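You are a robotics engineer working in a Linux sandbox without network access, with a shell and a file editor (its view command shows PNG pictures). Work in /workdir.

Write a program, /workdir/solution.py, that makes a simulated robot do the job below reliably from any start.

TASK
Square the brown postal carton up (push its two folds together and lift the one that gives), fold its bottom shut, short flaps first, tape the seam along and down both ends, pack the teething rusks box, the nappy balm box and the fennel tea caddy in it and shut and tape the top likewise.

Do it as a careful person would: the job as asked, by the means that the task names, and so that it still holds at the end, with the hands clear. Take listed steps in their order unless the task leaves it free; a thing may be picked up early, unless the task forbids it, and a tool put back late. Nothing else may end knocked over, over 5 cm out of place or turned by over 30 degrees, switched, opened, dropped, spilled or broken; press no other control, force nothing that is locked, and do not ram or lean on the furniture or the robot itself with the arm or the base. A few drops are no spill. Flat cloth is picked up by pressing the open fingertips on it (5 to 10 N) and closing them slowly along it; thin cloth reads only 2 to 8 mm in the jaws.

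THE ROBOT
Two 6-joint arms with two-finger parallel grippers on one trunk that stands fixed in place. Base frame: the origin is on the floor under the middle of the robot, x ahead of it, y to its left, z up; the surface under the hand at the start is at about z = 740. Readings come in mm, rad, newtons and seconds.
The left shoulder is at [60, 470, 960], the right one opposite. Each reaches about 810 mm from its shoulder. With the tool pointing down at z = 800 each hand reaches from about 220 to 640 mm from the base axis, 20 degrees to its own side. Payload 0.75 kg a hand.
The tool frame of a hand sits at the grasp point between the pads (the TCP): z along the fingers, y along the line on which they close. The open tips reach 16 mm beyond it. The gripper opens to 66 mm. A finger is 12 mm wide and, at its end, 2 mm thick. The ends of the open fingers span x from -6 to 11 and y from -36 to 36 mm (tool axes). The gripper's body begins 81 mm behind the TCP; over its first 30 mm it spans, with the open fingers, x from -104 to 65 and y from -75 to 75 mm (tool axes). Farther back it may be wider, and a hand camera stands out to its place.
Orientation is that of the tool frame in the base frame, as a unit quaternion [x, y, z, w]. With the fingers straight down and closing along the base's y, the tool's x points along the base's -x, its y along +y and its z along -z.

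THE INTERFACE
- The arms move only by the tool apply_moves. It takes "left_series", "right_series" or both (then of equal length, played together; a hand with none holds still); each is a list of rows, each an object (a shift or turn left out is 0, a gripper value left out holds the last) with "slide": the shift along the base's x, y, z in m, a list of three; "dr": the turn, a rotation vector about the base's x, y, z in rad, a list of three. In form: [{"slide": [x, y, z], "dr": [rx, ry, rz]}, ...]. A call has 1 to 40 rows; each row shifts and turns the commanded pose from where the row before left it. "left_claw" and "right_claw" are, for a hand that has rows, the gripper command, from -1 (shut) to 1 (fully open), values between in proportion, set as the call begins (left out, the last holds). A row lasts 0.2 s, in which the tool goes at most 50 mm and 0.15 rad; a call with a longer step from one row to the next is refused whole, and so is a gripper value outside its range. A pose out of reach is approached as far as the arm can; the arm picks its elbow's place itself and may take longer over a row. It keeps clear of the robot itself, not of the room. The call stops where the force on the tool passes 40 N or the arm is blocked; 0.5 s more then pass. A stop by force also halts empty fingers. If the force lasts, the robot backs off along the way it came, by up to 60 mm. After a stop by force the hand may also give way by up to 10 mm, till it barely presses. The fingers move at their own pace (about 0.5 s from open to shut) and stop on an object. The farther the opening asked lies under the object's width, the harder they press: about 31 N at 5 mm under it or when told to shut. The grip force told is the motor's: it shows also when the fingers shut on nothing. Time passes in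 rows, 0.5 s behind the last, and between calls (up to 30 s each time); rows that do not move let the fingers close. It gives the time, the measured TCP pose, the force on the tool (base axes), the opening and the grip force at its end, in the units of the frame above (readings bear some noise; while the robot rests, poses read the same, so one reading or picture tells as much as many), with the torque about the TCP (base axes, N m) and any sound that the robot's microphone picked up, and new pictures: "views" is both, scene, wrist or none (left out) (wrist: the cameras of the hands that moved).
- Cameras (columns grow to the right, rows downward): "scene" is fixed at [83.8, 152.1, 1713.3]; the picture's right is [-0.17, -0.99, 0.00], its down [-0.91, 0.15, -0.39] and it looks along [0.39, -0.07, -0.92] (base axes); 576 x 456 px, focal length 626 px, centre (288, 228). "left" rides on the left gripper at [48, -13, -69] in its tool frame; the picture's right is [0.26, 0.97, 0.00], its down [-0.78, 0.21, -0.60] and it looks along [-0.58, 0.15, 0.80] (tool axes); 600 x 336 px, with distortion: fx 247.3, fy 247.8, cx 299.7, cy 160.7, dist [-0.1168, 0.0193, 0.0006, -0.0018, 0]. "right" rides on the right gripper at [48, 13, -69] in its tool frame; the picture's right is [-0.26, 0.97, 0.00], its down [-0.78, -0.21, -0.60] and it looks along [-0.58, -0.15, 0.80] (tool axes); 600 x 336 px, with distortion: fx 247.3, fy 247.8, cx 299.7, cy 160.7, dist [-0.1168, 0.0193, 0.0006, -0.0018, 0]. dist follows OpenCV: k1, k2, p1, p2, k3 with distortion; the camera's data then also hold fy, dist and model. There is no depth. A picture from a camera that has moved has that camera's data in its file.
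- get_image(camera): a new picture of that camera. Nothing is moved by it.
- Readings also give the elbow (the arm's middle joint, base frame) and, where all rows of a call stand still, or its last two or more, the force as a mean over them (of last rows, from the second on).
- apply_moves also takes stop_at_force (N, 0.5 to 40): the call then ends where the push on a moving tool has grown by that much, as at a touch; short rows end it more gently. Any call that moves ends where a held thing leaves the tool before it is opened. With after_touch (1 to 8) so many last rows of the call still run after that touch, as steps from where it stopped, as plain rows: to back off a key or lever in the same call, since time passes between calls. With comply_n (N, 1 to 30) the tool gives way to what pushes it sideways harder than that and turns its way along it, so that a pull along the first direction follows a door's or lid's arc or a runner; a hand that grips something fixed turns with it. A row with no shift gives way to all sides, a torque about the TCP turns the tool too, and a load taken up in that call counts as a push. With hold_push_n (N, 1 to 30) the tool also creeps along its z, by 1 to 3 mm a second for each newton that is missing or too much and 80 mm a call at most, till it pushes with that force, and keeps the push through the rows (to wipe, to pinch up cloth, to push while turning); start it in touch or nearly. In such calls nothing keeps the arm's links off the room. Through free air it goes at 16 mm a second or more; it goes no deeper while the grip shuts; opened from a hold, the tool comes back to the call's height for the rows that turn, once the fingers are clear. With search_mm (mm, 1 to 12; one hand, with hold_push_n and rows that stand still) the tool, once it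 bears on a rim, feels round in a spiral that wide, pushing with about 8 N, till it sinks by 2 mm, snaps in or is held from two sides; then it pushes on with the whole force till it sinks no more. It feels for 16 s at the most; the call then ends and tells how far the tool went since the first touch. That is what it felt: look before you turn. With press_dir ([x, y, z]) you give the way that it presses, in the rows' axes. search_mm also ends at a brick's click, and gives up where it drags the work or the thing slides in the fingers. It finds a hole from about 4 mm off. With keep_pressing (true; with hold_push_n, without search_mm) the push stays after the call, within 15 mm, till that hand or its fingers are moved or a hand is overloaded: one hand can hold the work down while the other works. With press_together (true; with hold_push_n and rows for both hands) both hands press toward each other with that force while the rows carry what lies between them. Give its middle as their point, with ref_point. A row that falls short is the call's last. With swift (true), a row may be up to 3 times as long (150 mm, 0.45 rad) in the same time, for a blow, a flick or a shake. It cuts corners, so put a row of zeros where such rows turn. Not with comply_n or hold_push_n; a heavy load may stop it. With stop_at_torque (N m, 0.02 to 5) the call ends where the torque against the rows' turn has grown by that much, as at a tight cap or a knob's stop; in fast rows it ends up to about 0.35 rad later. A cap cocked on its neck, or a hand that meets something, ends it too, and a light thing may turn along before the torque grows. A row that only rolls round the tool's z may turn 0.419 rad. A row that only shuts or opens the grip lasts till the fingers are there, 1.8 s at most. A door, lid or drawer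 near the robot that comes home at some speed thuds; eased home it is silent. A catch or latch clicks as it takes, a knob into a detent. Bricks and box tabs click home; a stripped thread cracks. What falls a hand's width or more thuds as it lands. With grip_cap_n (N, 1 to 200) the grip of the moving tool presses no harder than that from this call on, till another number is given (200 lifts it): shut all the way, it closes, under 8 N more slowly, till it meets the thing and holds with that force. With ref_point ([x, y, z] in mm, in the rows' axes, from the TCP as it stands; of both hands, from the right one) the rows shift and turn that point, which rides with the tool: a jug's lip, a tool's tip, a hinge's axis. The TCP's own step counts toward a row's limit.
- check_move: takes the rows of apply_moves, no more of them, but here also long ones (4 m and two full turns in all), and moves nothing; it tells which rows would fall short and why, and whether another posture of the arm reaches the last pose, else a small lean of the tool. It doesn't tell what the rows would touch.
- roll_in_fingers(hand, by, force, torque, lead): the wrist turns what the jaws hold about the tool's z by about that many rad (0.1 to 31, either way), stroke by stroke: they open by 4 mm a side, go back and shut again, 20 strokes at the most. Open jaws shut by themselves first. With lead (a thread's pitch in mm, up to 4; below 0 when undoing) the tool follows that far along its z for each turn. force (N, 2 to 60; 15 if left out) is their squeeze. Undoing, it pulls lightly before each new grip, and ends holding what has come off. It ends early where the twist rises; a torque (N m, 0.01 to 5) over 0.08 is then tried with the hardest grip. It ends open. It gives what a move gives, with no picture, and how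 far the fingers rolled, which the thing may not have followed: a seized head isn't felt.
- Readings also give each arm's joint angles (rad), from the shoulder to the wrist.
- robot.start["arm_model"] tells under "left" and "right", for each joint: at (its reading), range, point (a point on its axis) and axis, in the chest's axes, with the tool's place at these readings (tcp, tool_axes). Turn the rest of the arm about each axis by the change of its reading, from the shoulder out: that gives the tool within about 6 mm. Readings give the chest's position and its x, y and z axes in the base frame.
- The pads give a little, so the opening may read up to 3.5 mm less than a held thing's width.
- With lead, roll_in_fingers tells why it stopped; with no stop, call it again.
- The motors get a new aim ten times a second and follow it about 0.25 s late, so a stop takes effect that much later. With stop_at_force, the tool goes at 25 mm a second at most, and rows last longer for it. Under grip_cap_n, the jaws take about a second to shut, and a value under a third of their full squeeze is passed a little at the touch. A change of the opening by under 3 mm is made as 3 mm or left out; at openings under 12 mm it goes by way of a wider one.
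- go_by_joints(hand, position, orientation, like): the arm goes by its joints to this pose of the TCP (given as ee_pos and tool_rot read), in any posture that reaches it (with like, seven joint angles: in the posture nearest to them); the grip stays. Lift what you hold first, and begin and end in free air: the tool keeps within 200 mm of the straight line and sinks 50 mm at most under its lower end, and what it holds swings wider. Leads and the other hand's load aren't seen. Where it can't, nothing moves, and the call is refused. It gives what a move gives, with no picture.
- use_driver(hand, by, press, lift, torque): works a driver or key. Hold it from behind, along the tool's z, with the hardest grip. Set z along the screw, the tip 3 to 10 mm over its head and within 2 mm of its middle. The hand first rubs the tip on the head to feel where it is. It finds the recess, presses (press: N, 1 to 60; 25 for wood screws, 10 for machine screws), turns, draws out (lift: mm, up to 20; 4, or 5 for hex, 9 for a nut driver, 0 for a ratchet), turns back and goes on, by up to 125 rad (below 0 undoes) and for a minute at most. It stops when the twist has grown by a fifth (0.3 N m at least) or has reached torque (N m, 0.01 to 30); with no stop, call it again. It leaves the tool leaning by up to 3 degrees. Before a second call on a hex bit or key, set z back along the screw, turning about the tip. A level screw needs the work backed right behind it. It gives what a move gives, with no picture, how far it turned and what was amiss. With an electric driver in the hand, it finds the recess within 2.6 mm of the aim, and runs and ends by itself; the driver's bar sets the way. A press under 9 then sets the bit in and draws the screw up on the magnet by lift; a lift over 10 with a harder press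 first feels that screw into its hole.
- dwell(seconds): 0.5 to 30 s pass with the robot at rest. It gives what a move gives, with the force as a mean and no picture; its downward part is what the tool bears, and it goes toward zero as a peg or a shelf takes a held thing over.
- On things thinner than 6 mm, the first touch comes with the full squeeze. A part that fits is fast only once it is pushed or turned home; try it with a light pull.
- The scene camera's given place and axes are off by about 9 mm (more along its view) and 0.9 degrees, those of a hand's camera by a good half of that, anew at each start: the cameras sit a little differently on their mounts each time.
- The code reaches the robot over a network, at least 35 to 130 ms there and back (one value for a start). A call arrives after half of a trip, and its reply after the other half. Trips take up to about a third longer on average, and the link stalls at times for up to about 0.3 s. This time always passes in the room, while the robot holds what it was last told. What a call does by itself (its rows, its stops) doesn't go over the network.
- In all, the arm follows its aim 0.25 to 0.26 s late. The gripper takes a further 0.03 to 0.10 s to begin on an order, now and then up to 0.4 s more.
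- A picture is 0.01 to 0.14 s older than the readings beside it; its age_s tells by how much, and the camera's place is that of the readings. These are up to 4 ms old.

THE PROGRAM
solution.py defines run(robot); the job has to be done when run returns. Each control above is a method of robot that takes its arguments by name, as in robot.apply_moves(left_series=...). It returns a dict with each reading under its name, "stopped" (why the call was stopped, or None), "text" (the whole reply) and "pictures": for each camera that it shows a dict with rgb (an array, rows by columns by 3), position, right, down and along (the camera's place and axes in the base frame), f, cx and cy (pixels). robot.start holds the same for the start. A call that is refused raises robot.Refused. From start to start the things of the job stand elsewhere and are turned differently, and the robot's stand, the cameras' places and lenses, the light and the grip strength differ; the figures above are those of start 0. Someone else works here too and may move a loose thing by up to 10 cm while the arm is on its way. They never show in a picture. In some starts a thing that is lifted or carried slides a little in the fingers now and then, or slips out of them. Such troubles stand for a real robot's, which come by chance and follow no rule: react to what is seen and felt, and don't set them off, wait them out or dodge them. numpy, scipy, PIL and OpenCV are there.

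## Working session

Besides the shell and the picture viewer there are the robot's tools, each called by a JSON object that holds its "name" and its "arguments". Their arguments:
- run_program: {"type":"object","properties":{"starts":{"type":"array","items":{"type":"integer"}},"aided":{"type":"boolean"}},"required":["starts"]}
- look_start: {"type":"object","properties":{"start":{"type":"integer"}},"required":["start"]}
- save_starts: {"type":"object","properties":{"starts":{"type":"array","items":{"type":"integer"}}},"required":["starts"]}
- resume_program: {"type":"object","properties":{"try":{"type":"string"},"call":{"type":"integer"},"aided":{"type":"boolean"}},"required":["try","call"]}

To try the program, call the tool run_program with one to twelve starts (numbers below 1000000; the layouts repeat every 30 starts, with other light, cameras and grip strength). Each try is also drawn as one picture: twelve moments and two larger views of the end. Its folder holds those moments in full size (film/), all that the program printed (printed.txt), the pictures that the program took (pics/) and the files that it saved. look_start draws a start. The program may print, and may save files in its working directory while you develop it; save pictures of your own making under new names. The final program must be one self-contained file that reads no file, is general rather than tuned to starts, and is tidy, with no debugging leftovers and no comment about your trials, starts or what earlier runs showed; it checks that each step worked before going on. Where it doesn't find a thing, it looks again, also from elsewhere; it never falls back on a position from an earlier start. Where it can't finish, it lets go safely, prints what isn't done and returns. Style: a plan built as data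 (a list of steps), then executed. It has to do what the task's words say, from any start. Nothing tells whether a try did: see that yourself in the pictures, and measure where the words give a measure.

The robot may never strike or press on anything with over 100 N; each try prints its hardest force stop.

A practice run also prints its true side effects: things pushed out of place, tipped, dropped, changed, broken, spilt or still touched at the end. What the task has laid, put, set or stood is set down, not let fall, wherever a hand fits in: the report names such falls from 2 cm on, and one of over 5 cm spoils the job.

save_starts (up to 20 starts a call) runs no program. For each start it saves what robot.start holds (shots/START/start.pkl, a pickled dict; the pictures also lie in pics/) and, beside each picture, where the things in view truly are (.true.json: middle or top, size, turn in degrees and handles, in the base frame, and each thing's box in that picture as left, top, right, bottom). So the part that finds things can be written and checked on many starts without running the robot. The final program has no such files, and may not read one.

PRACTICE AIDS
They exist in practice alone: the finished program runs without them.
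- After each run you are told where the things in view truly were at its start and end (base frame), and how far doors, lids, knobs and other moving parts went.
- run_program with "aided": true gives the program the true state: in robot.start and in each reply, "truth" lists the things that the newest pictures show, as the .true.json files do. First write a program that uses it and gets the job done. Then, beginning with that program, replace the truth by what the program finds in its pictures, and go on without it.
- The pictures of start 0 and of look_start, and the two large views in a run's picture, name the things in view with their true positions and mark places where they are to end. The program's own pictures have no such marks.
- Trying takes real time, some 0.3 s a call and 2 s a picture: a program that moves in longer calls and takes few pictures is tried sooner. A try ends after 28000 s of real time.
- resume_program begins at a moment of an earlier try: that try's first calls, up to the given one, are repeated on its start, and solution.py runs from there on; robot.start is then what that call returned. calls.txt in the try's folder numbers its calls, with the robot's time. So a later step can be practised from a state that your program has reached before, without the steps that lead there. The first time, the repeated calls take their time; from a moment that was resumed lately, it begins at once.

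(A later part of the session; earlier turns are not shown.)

View /workdir/pics/a.png

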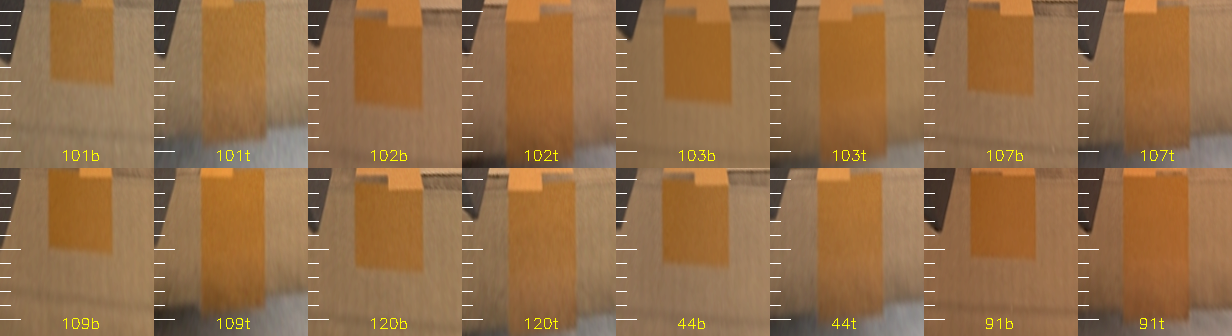

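```bash
cd /workdir; wc -l dev/f/*.py; cat dev/f/h_things.py
```

```text
   98 dev/f/a_base.py
  280 dev/f/b_arm.py
  312 dev/f/c_see.py
  104 dev/f/d_models.py
  145 dev/f/e_eyes.py
  584 dev/f/g_carton.py
  299 dev/f/h_things.py
   66 dev/f/i_plan.py
 1888 total
# ---------------------------------------------------------------- picking things up

def find(job, name, thing):
    """Looks for a thing with a hand's camera, from one place after another; None if it is nowhere to be seen."""
    side = HANDS[name]
    job.arms.grip(**{name: OPEN})
    for x, y, z in ((290, 340, 1000), (380, 380, 1030), (250, 440, 1030), (350, 220, 1080)):
        job.arms.swing(**{name: Pose(vec(x, side * y, z), DOWN)})
        seen = job.eyes.thing(name, thing._replace(x=x + 140, y=side * y), 220)
        if seen:
            return seen
    return None


def close_in(job, name, thing, grasp, opening):
    """Finds a thing and lowers the open fingers round it, looking again on the way; gives the thing as it lies."""
    arms, backward = job.arms, grasp.axes[:, 0] * vec(1, 1, 0)
    for _ in range(3):
        seen = find(job, name, thing)
        check(seen, f"the {thing.name} isn't to be seen")
        thing = seen
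        for move, above, back in ((arms.swing, 130, 45), (arms.fly, 55, 25)):
            move(thing.site(), **{name: moved(grasp, above * Z + back * backward)})
            seen = job.eyes.thing(name, thing, 110, least=0.38)
            if not seen or np.hypot(seen.x - thing.x, seen.y - thing.y) > 25:
                arms.fly(thing.site(), **{name: moved(grasp, 150 * Z)})
                break
            thing = seen
        else:
            arms.grip(**{name: opening})
            arms.fly(thing.site(), 15, **{name: moved(grasp, 42 * Z)})
            arms.go(thing.site(), 8, **{name: grasp})
            return thing
    raise Trouble(f"the {thing.name} doesn't stay put")


# ---------------------------------------------------------------- packing

FLOOR = 747.0


def pack(job, good, height, width, grasp, turn, spots):
    """Carries one of the goods into the carton, lowers it at the first of `spots` and shoves it on to the second.
    `grasp` is how deep the fingers take it, how far they lean and how far they are off its middle."""
    arms, (depth, lean, off) = job.arms, grasp
    grasp = tip_at(vec(off, 0, height - depth), rot(Y, lean) @ axes_zx(-Z, -X))
    if good.name in job.brought and not find(job, "left", good):
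        return
    good = close_in(job, "left", good, grasp, width + 18)
    arms.grip(15, left=0)

    def set_down(frame):
        arms.go(frame, 4, left=[moved(grasp, 6 * Z), moved(grasp, -2 * Z)])
        arms.grip(left=width + 12)
        job.carried = None

    def put_back():
        here, over = arms.left.goal, within(good.site(), moved(grasp, 200 * Z))
        arms.fly(speed=15, left=[here._replace(position=at_height(here.position, over.position[2])), over])
        check_grip()
        arms.fly(good.site(), 15, left=moved(grasp, 20 * Z))
        set_down(good.site())

    def check_grip():
        check(abs(arms.left.opening - width) < 6, f"the {good.name} isn't in the fingers")

    def inside(spot, above=0):
        frame = within(job.carton.site(), Pose(vec(*spot, 0), rot(Z, turn - 90)))
        return frame._replace(position=at_height(frame.position, FLOOR + above))

    check_grip()
    arms.go(good.site(), 8, left=moved(grasp, 30 * Z))
    job.carried = Carried("left", put_back)
    lifted, over = moved(good.site(), 156 * Z), inside(spots[0], 198)
    passing = Pose(over.position + 200 * Y, slerp(lifted.axes, over.axes, 0.6))
    arms.fly(speed=25, left=[within(frame, grasp) for frame in (lifted, passing)])
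    job.look()
    job.brought.add(good.name)
    arms.fly(inside(spots[0], 198), 25, left=grasp)
    check_grip()
    arms.fly(inside(spots[0], 50), 15, left=grasp)
    arms.go(inside(spots[0]), 6, rest=2, left=grasp)
    slid = max(0, arms.left.miss()[2] - 2)
    check(slid < depth, f"the {good.name} doesn't go down")
    grasp = moved(grasp, slid * Z)
    arms.go(speed=6, left=[within(frame, grasp) for frame in (inside(spots[0], 8), inside(spots[1], 6))])
    check(np.linalg.norm(arms.left.miss()) < 9 and job.stays(), f"the {good.name} doesn't get to its spot")
    check_grip()
    set_down(inside(spots[1]))
    way_out = inside(spots[1], 30), inside(mix(vec(*spots[1]), vec(*spots[0]), 0.4), 70), inside(spots[1], 160)
    arms.fly(speed=15, left=[within(frame, grasp) for frame in way_out])
    top = points_in(inside(spots[1]), [(x, y, height) for x in range(-14, 15, 4) for y in range(-14, 15, 4)])
    card = job.eyes.colour_at("left", "kraft", top)[0]
    arms.fly(moved(inside(spots[1], 183), 200 * Y), left=grasp)
    check((card < 0.7).sum() >= (card > 0.7).sum() / 3, f"the {good.name} isn't to be seen in the carton")


# ---------------------------------------------------------------- taping

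ROLLER, ROLLER_RADIUS, GUN_WEIGHT, GUN_CENTRE = vec(142.5, -51.5, 0), 12.0, 3.5, vec(20, 0, 0)


def gun_load(weight):
    return Load(weight, *[GUN_GRIP.axes.T @ (point - GUN_GRIP.position) for point in (GUN_CENTRE, ROLLER)])


def nose_down(pitch):
    return rot(Y, pitch) @ rot(X, 90)


def raising(gun, slip):
    """The grip's path that rears the lying gun up on its nose, so that its weight never twists it in the fingers."""
    lying, grip = gun.site(), moved(GUN_GRIP, max(0, -slip[5] - 4) * Z)
    roller, reared = lying.position + lying.axes @ ROLLER, rot(Z, min(5, gun.yaw)) @ nose_down(66)
    path = []
    for t in np.linspace(0, 1, 13):
        axes = slerp(lying.axes, reared, t)
        flat = axes[2, 2]
        height = TABLE + 29 * flat + ROLLER_RADIUS * np.sqrt(max(0, 1 - flat ** 2)) + 150 * max(0, 0.6 - flat)
        nose = at_height(roller - 110 * t * lying.axes[:, 0], height)
        path.append(within(Pose(nose - axes @ ROLLER, axes), grip))
    return path


def check_handle(job):
    check(14 < job.arms.right.opening < 32, "the tape gun's handle isn't in the fingers")


def take_gun(job):
    arms = job.arms
    gun = close_in(job, "right", GUN, GUN_GRIP, 53)
    job.gun_place, job.gun_slip = job.gun_place or gun, np.zeros(6)
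    arms.grip(right=0)
    check_handle(job)
    job.carried = Carried("right", lambda: lay_gun_down(job))
    arms.go(speed=12, turn=0.06, right=raising(gun, job.gun_slip)[1:])
    check_handle(job)
    arms.right.load = gun_load(GUN_WEIGHT)


def lay_gun_down(job):
    arms, path = job.arms, raising(job.gun_place, job.gun_slip)[::-1]
    job.carried = Carried("right", lambda: lay_gun_down(job))
    arms.go(speed=20, right=[moved(path[0], 60 * Z), path[0]])
    arms.right.load = gun_load(2)
    arms.go(speed=10, turn=0.06, rest=2, right=path[1:])
    arms.right.load, job.carried = Load(), None
    arms.grip(right=53)
    arms.fly(speed=20, right=moved(path[-1], 130 * Z))


def tidy_gun(job):
    """A gun that slid in the fingers lies beside its place and is laid down anew."""
    for _ in range(3):
        gun = find(job, "right", GUN)
        check(gun, "the tape gun isn't to be seen")
        if is_near(gun, *job.gun_place[-3:], 30, 15):
            return
        take_gun(job)
        lay_gun_down(job)
    raise Trouble("the tape gun isn't back in its place")


class Taping:
    """Leads the gun's roller over the carton. A waypoint is the roller's place along the seam and above the flaps, the
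    gun's pitch, and the push along the seam and upward. After each move a look tells where the roller truly is."""

    def __init__(self, job):
        self.job, self.arms = job, job.arms
        self.shift, self.twist = np.zeros((2, 3))
        self.roller, self.last, self.sounds = None, None, ""
        job.carried = Carried("right", self.break_off)

    def site(self):
        return moved(self.job.carton.site(), 5.25 * Z)

    def pose(self, along, above, pitch, push=(0, 0), aside=0):
        axes, force = from_rotvec(self.twist) @ nose_down(pitch), vec(push[0], 0, push[1])
        moment = np.cross(axes @ (ROLLER - GUN_GRIP.position), force)
        moment += np.cross(axes @ (GUN_CENTRE - GUN_GRIP.position), 2 * Z)
        give = rot(Z, moment @ axes[:, 2] / 110)
        position = vec(along, aside, above) + self.shift + axes @ (GUN_GRIP.position - ROLLER)
        return Pose(position, axes @ give @ GUN_GRIP.axes, force)

    def go(self, *waypoints, speed=4, free=(0, 0)):
        """`free` tells whether nothing holds the roller along the seam, and up and down, so that a miss that way can
        be made up for. Gives whether tape was heard to run."""
        self.last = waypoints[-1]
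        self.arms.go(self.site(), speed, rest=2, right=[self.pose(*waypoint) for waypoint in waypoints])
        heard = self.arms.heard
        self.sounds += heard
        check_handle(self.job)
        gun, self.job.carton, self.job.gun_slip = self.job.eyes.held_gun(self.job.carton, self.job.gun_slip)
        gun = within(inverted(self.site()), gun)
        self.roller = gun.position + gun.axes @ ROLLER
        along, above, pitch, *rest = waypoints[-1]
        wanted = vec(along, rest[1] if len(rest) > 1 else 0, above)
        self.shift -= vec(0.8 * free[0], 0.6, 0.8 * free[1]) * (self.roller - wanted)
        self.twist += 0.4 * vec(1, all(free), 1) * to_rotvec(nose_down(pitch) @ gun.axes.T)
        return "rip" in heard

    def far_end(self):
        self.go((160, 50, 56, (0, 0), -120), speed=25, free=(1, 1))
        self.go((160, 40, 56), speed=20, free=(1, 1))
        self.go((158, 10, 56), (158, -44, 58), speed=8, free=(1, 1))
        self.go((150, -46, 58), speed=8, free=(1, 1))
        pitch, force = 77, 3
        self.go((140, -46, 60, (-1, 0)), (135, -46, pitch, (-force, 0)))
        while "rip" not in self.sounds:
            pitch, force = pitch + 1, force + 1
            check(force < 9, "the tape doesn't take on the far end")
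            self.go((135, -46, pitch, (-force, 0)))
        force = max(force + 0.8, 5.5)
        self.go((135, -46, pitch, (-force, 0)), (135, -28, pitch, (-force, 0)))
        for harder in (0, 1.5, 3):
            if self.go((135, -6, pitch - 2, (-force - harder, 0))):
                break

    def top(self):
        push = (-1.5, -8)
        self.go((135, -6, 72), (139, 6, 66), (132, 20, 66))
        self.go((108, 20, 66), free=(1, 1))
        self.go((104, 12, 66), (102, 11, 66, push))
        self.go((78, 11, 66, push))
        hold_aside(self.job)
        along = 78
        while self.roller[0] > -105:
            along -= min(30, self.roller[0] + 110)
            check(along > -150, "the roller doesn't get along the seam")
            self.go((along, 11, 66, push))
        return along

    def near_end(self, along):
        self.go((along, 11, 66), (self.roller[0] - 8, 19, 58), (-132, 18, 40), (-143, 8, 28), free=(1, 1))
        above, force = -11, 6
        self.go((-142, above, 28), free=(1, 1))
        if abs(self.roller[2] - above) > 3:
            self.go((-142, above, 28), free=(1, 1))
        while not self.go((-135, above, 28), (-135, above, 28, (force, 0))):
            force += 1.5
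            check(force < 12, "the tape doesn't take on the near end")
        check(self.roller[2] < 0, "the roller slipped off the near end")
        taped_to = self.roller[2]
        while self.roller[2] > -41 or taped_to > -36:
            above, force = above - np.clip(self.roller[2] + 43, -5, 13), force + 1.5
            check(force < 17, "the tape doesn't run down the near end")
            if self.go((-135, above, 28, (force, -1))):
                taped_to = self.roller[2]
        check("snap" not in self.sounds, "the tape parted on the way")
        self.go((-135, above, 28), (-150, above, 30), (-157, 6, 38))
        self.go((-165, 60, 45), speed=8)
        self.go((-100, 85, 60, (0, 0), -200), speed=20)
        check("snap" in self.sounds, "the tape wasn't cut")

    def break_off(self):
        """Takes the gun off the carton from wherever it is, which cuts the tape, and lays it down."""
        along, above, pitch = self.last[:3]
        along, above = (160 * np.sign(along), above) if abs(along) > LONG else (along, max(above, 20))
        way = (along, above, pitch), (along, 80, mix(pitch, 60, 0.6)), (along, 85, 60, (0, 0), -200)
        self.arms.go(speed=8, right=[in_reach("right", within(self.site(), self.pose(*each)), 200) for each in way])
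        lay_gun_down(self.job)


BESIDE_SEAM = rot(X, -40) @ axes_zx(-Z, -Y)


def hold_aside(job):
    """Once the tape holds the far end, the left hand moves out of the gun's way and presses the left flap."""
    arms, site = job.arms, job.carton.site()
    arms.go(site, 5, rest=0, left=tip_at(vec(-70, 0, 9), HOLDING))
    arms.fly(site, 20, left=[tip_at(vec(-82, 3, 24), HOLDING), tip_at(vec(-90, 110, 50), HOLDING),
                             tip_at(vec(-20, 110, 50), BESIDE_SEAM), tip_at(vec(-10, 62, 25), BESIDE_SEAM)])
    arms.go(site, 4, rest=2, left=[tip_at(vec(-10, 56, 9), BESIDE_SEAM, -force * Z) for force in (0, 15)])


def tape_seam(job):
    arms, site = job.arms, job.carton.site()
    take_gun(job)
    taping = Taping(job)
    taping.far_end()
    taping.near_end(taping.top())
    arms.go(site, 5, rest=0, left=tip_at(vec(-10, 56, 9), BESIDE_SEAM))
    arms.fly(site, 20, left=[tip_at(vec(-10, out, above), BESIDE_SEAM) for out, above in ((62, 40), (170, 120))])
    lay_gun_down(job)
    check_tape(job)


def check_tape(job):
    """All along the seam the tape must show, more orange than the card on either side."""
    site = job.look().site()
    lines = [points_in(site, [(along, aside, 5) for along in range(-110, 111, 10)]) for aside in (-50, -12, 12, 50)]
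    right, *tape, left = job.eyes.colour_at("scene", "orange", *lines)
    bare = np.minimum(*tape) < np.fmin(left, right) + 0.15
    check(bare.sum() < 4, "the tape doesn't cover the seam")
    job.arms.grip(right=OPEN)
    job.arms.swing(right=CLEAR["right"])
    job.arms.swing(site, right=Pose(vec(-165, -13, 100), DOWN))
    lines = [points_in(site, [(-123.5, aside, -down) for down in range(0, 71, 5)]) for aside in (-40, -12, 12, 40)]
    job.eyes.colour_at("right", "orange", *lines)
```

```bash
cd /workdir; cat dev/f/i_plan.py; cat dev/f/e_eyes.py; cat dev/B
```

```text
# ---------------------------------------------------------------- the plan

# `back` is how many of the steps before it are done over when a step is tried again, and `place` is where both hands
# reach the standing carton for it.
Step = namedtuple("Step", "what action arguments back place", defaults=[(), 0, None])
ATTEMPTS = 4

PLAN = [
    Step("find the carton", survey),
    Step("draw the flat carton into reach", drag_into_reach),
    Step("square the carton up", square_up, back=1),
    Step("stand it bottom up", stand_up, back=1),
    Step("spread the long bottom flaps", spread_long_flaps, place=INVERTED_PLACE),
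    Step("fold the short bottom flaps", fold_bottom_short_flaps, place=INVERTED_PLACE),
    Step("turn the seam toward the gun", slide, BOTTOM_TAPING_PLACE),
    Step("fold the long bottom flaps", fold_bottom_long_flaps, place=BOTTOM_TAPING_PLACE),
    Step("hold the bottom shut", hold_shut, back=1),
    Step("tape the bottom", tape_seam, back=2),
    Step("tip the carton over", tip_over),
    Step("set it on its bottom", set_upright),
    Step("pack the teething rusks box", pack, (RUSKS, 70, 46, (22, -12, 0), 0, ((-20, -13), (-44, -13))),
         place=PACKING_PLACE),
    Step("pack the nappy balm box", pack, (BALM, 34, 40, (16, -12, -15), 90, ((45, -12), (-17, -12))),
         place=PACKING_PLACE),
    Step("pack the fennel tea caddy", pack, (CADDY, 72, 53, (22, 10, 0), 0, ((-12, 45), (-12, 45))),
         place=PACKING_PLACE),
    Step("turn the carton for its short flaps", slide, SHUTTING_PLACE),
    Step("fold the short top flaps", fold_top_short_flaps, place=SHUTTING_PLACE),
    Step("turn the seam toward the gun", slide, TOP_TAPING_PLACE),
    Step("fold the long top flaps", fold_top_long_flaps, place=TOP_TAPING_PLACE),
    Step("hold the top shut", hold_shut, back=1),
    Step("tape the top", tape_seam, back=2),
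    Step("see that the tape gun is in its place", tidy_gun),
    Step("take the hands away", Job.stand_clear),
]


def succeeds(job, steps):
    """Carries out the steps. After a mishap it frees the hands and looks how things stand."""
    try:
        for step in steps:
            if step.place and max(job.carton.left, job.carton.right) < 25:
                slide(job, *step.place, slack=3)
            step.action(job, *step.arguments)
            job.might_be = []
        return True
    except job.mishaps as mishap:
        print(f"Trying to {step.what}: {mishap}.")
    for remedy in (job.put_back, job.let_go, job.take_stock):
        try:
            remedy()
        except job.mishaps as mishap:
            print(f"After that: {mishap}.")
    return False


def run(robot):
    job = Job(robot)
    for index, step in enumerate(PLAN):
        for job.attempt in range(ATTEMPTS):
            if succeeds(job, PLAN[index - (step.back if job.attempt else 0):index + 1]):
                break
        else:
            print("Not done:", "; ".join(step.what for step in PLAN[index:]))
            return
    print("The carton is packed and taped.")
# ---------------------------------------------------------------- looking

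# What the robot learns about itself from its pictures, with how far each number may be off at first: the scene
# camera's error, and for each hand its joints' offsets and its camera's error in the tool's axes.
SCENE = slice(0, 6)
JOINTS = {"left": slice(6, 12), "right": slice(18, 24)}
MOUNT = {"left": slice(12, 18), "right": slice(24, 30)}
FIRST_DOUBT = np.r_[0.8, 0.8, 0.8, 9, 9, 15, [0.6, 0.5, 0.5, 1.5, 1.5, 1.5, 0.4, 0.4, 0.4, 1, 1, 1] * 2]
# How far a camera may be off beyond that in any one picture.
SCENE_DOUBT, HAND_DOUBT = np.repeat([0.03, 0.4], 3), np.repeat([0.25, 0.8], 3)

Model = namedtuple("Model", "parts guess sigma handicap", defaults=[0])


class Eyes:
    """The three cameras, and what is known of how they and the arms truly sit."""

    def __init__(self, robot, arms):
        self.robot, self.arms = robot, arms
        self.whites = {}
        self.errors, self.cov = np.zeros(30), np.diag(FIRST_DOUBT ** 2)

    def picture(self, camera):
        return self.robot.get_image(camera=camera)["pictures"][camera]

    def calibrate(self):
        """From over the table: each hand camera's mount by its open fingers, and each camera's tint by the table."""
        self.whites["scene"] = View(self.picture("scene")).white
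        for name, hand in self.arms.hands.items():
            view = View(self.picture(name))
            self.whites[name] = view.white
            view.into(inverted(hand.reading), ZERO)
            view.blind = place(fingers(hand.opening, 31, 60, 2, "robot"), *BASE[:2])
            tips = place(fingers(hand.opening, 0, 35), *BASE[:2])
            self.errors[MOUNT[name]] = fit({0: view}, lambda x: tips, np.zeros(6), np.diag([0.1] * 3 + [36] * 3)).x

    def view(self, camera):
        """A new picture. Its `links` tell how its camera's error hangs on the robot's errors."""
        view = View(self.picture(camera), self.whites[camera])
        view.blind = [part for name, hand in self.arms.hands.items() if name != camera for part in arm_parts(hand)]
        view.links = np.zeros((6, 30))
        if camera in HANDS:
            hand = self.arms.hands[camera]
            view.into(inverted(hand.reading), ZERO)
            view.correct(self.errors[MOUNT[camera]])
            view.into(hand.pose, hand.pose.position)
            view.blind += place(fingers(hand.opening, -1, 80, 1.5, "robot"), *hand.pose[:2])
            jacobian = forward(camera, hand.joints).jacobian
            view.links[:, JOINTS[camera]] = np.r_[jacobian[3:], np.radians(1000 * jacobian[:3])]
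            view.links[:, MOUNT[camera]] = np.kron(np.eye(2), hand.pose.axes)
            view.doubt = HAND_DOUBT
        else:
            view.correct(self.errors[SCENE])
            view.links[:, SCENE] = np.eye(6)
            view.doubt = SCENE_DOUBT
        return view

    def locate(self, views, models, finalists=1, least=0.5):
        """Fits the models to the first view and the best few to all views, and learns from where the cameras turn out
        to be with the best one. Gives that model's index and parameters, which the cameras' errors follow, or None if
        less than the share `least` of its outline is found."""
        count = len(models[0].guess)
        places = {count + 6 * k: view for k, view in enumerate(views)}
        links = np.vstack([np.zeros((count, 30))] + [view.links for view in views])
        guesses = [np.r_[model.guess, np.zeros(6 * len(views))] for model in models]
        covs = [links @ self.cov @ links.T + np.diag(np.hstack([model.sigma] + [view.doubt for view in views]) ** 2)
                for model in models]
        fits = [fit({count: views[0]}, model.parts, *prior) for model, *prior in zip(models, guesses, covs)]

        def merit(index):
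            return fits[index].score - models[index].handicap

        best = sorted(range(len(models)), key=merit)[-finalists:]
        for index in best if views[1:] else ():
            found = fits[index]
            for k in list(places)[1:]:
                found = fit({k: places[k]}, models[index].parts, found.x, found.cov)
            fits[index] = fit(places, models[index].parts, guesses[index], covs[index], found.x)
        index = max(best, key=merit)
        found, guess, cov = fits[index], guesses[index], covs[index]
        if np.sort(found.found)[len(views) // 2] < least:
            return None
        gain = self.cov @ links.T @ np.linalg.pinv(cov)
        self.errors = self.errors + gain @ (found.x - guess)
        self.cov = mix(self.cov - gain @ (cov - found.cov) @ gain.T, np.diag(FIRST_DOUBT ** 2), 0.004)
        for name, hand in self.arms.hands.items():
            hand.correct(np.radians(self.errors[JOINTS[name]]))
        return index, found.x

    def carton(self, expected, cameras):
        """The carton, taken to be about as in one of the expected states, or shifted from there."""
        def model(carton):
            flat, lying, shut = carton.opening < 6, carton.stance == "lying", min(carton.left, carton.right) > 80
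            return Model(lambda x: Carton(carton.stance, *x[:8]).parts(), carton[1:],
                         [15, 15, 4, 0.5 if flat else 6 if lying else 2] + [0 if lying or shut else 8] * 4,
                         0 if carton == expected[0] else 2 if carton in expected else 5)

        views = [self.view(camera) for camera in ("scene", *cameras)]
        guesses = [*expected, *(search(views[0], carton, "kraft", 160, range(-35, 36, 7)) for carton in expected)]
        found = self.locate(views, [model(carton) for carton in guesses], len(expected))
        check(found, "the carton isn't to be seen as expected")
        return Carton(guesses[found[0]].stance, *found[1][:8])

    def thing(self, camera, thing, reach, least=0.5):
        """A thing that is about where it is given, or up to `reach` from there; None if it isn't seen."""
        view = self.view(camera)
        turns = np.array_split(range(-thing.period // 2, thing.period // 2 + 1, 10), 1 + thing.period // 180)
        guesses = [thing, *(search(view, thing, thing.colour, far, some) for some in turns for far in (25, reach))]
        models = [Model(lambda x: Thing(*thing[:-3], *x[:3]).parts(), guess[-3:], [8, 8, 6 if thing.period else 0])
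                  for guess in guesses]
        found = self.locate([view], models, least=least)
        if found:
            x, y, yaw = found[1][:3]
            return thing._replace(x=x, y=y, yaw=thing.yaw + wrap(yaw - thing.yaw, thing.period or 360))

    def held_gun(self, carton, slip):
        """The gun in the right hand, the carton under it, and the gun's `slip`: its turn and shift in the fingers."""
        hand = self.arms.right.pose

        def gun(x):
            axes = from_rotvec(np.radians(x[9:12])) @ hand.axes @ GUN_GRIP.axes.T @ from_rotvec(np.radians(x[3:6]))
            return Pose(hand.position + x[12:15] + axes @ (x[6:9] - GUN_GRIP.position), axes)

        def shut(x):
            return Carton(carton.stance, *x[:3], carton.opening, 89.5, 89.5, 92, 92)

        def parts(x):
            return place(GUN.solids, *gun(x)[:2]) + shut(x).parts()

        models = [Model(parts, np.r_[carton[1:4], slip + [0, 0, turn, 0, 0, 0]], [3, 3, 1, 1, 1, 4, 3, 0.7, 2])
                  for turn in range(-18, 19, 6)]
        models.append(Model(parts, np.r_[carton[1:4], slip], [3, 3, 1, 2, 6, 6, 10, 1, 8], 4))
        found = self.locate([self.view(camera) for camera in ("right", "scene", "left")], models)
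        check(found, "the tape gun isn't to be seen in the hand")
        return gun(found[1]), shut(found[1]), found[1][3:9]

    def colour_at(self, camera, colour, *groups):
        """For each group of points: how like the colour the picture is at those that it shows."""
        view, likes = self.view(camera), []
        for points in groups:
            depth = np.linalg.norm(points - view.eye, axis=1)
            pixels = view.project(points)
            seen = view.inside(pixels) & (cast(view.blind, view.eye, (points - view.eye) / depth[:, None])[0] > depth)
            likes.append(np.where(seen, view.read(view.likeness(colour), pixels), np.nan))
        return likes
#!/usr/bin/env python3
# B [truth=ctg] [until=N] [halt=1] [dump=0] [from=RUNDIR:STEP[:k]] | B final : build solution.py
import sys, glob, pickle, py_compile
src = ''.join(open(f).read().rstrip() + '\n\n\n' for f in sorted(glob.glob('/workdir/dev/f/*.py'))).rstrip() + '\n'
if sys.argv[1:] != ['final']:
    C = dict(truth='')
    for a in sys.argv[1:]:
        k, v = a.split('='); C[k] = int(v) if v.isdigit() else v
    if 'fault' in C:   # fault=31@2:23,3:10/32@...
        def home(n):
            R = pickle.loads(pickle.load(open(sorted(glob.glob('/workdir/runs/*_start%s/steps.pkl' % n))[-1], 'rb'))[2])['readings']; return list(R['left_ee_pos']) + list(R['right_ee_pos'])
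        C['fault'] = [(home(k.split('@')[0]), dict(tuple(map(int, f.split(':'))) for f in k.split('@')[1].split(','))) for k in C['fault'].split('/')]
    if 'from' in C:
        d, step, *k = C.pop('from').split(':'); L = []
        with open(glob.glob('/workdir/runs/%s*' % d)[0] + '/steps.pkl', 'rb') as f:
            while True:
                try: L.append(pickle.load(f))
                except EOFError: break
        C['call'], C['first'], C['state'] = [l for l in L if l[1] == int(step)][int(k[0]) if k else 0]; print('resume', glob.glob('/workdir/runs/%s*' % d)[0], 'call', C['call'])
    src += '\nCFG = %r\n' % C + open('/workdir/dev/ov.py').read()
open('/workdir/solution.py', 'w').write(src); py_compile.compile('/workdir/solution.py', doraise=True)
```

```bash
cd /workdir; cat dev/tail2.py; grep -n "col" dev/ov.py | head -20; ls runs | tail -12; grep -h -i "colour" runs/102_start107/log.txt | cut -c1-600 | head
```

```text
# rectified near end walls from the right hand's look after each taping
exec(open('/workdir/dev/tail.py').read().split("if __name__")[0])
ims = []
for d in sorted(sum((glob.glob('/workdir/runs/%s*' % a) for a in sys.argv[1:]), [])):
    for C in cases(os.path.basename(d)):
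        if C['kind'] != 'colour' or C['args'][0] != 'right': continue
        e = eyes_of(C); cam, col, G = C['args']; G = np.array(G); v = e.view('right')
        o = (G[0, 0] + G[-1, 0]) / 2; u = unit(G[0, 0] - G[-1, 0]); o = at_height(o, TABLE + (188.75 if o[2] > 880 else 104.5))
        im = rect(v, o, u, -Z, (-55, 55), (-8, 112), 1.4)
        im = np.clip(im * (150. / np.median(im[..., 2])), 0, 255).astype(np.uint8)
        for t in range(0, 101, 10): cv2.line(im, (0, int((t + 8) * 1.4)), (10 if t % 50 else 20, int((t + 8) * 1.4)), (255, 255, 255), 1)
        cv2.putText(im, os.path.basename(d)[9:] + ('b' if o[2] > 880 else 't'), (60, 160), 0, .5, (0, 255, 255), 1); ims.append(im)
sheet(ims, 8)
95:_col = Eyes.colour_at
96:def e_col(e, camera, colour, *groups):
97:    st = eye_state(e); r = _col(e, camera, colour, *groups); dump(e, 'colour', (camera, colour, groups), st)
98:    if len(r) == 1: log(e.robot.n, 'COLOUR', colour, 'median %.2f' % np.nanmedian(r[0]), (r[0] < .7).sum(), 'of', np.isfinite(r[0]).sum())
101:Eyes.colour_at = e_col
098_start107
099_start107
100_start107
101_start107
102_start101
102_start102
102_start103
102_start107
102_start109
102_start120
102_start44
102_start91
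279 COLOUR tape [51 48 47 47 47 46 47 46 45 46 47 45 45 46 45 43 45 45 45 44 45 46 48]
283 COLOUR tape [53 51 50 50 50 50 49 48 50 50 48 12 1 0 0]
337 COLOUR kraft median 0.00 27 of 27
361 COLOUR kraft median 0.31 50 of 50
385 COLOUR kraft median 0.21 64 of 64
583 COLOUR tape [51 49 49 48 49 48 47 46 45 45 46 46 44 45 45 44 44 44 43 45 45 44 47]
587 COLOUR tape [51 51 50 51 51 52 52 51 51 50 51 47 45 41 40]
```

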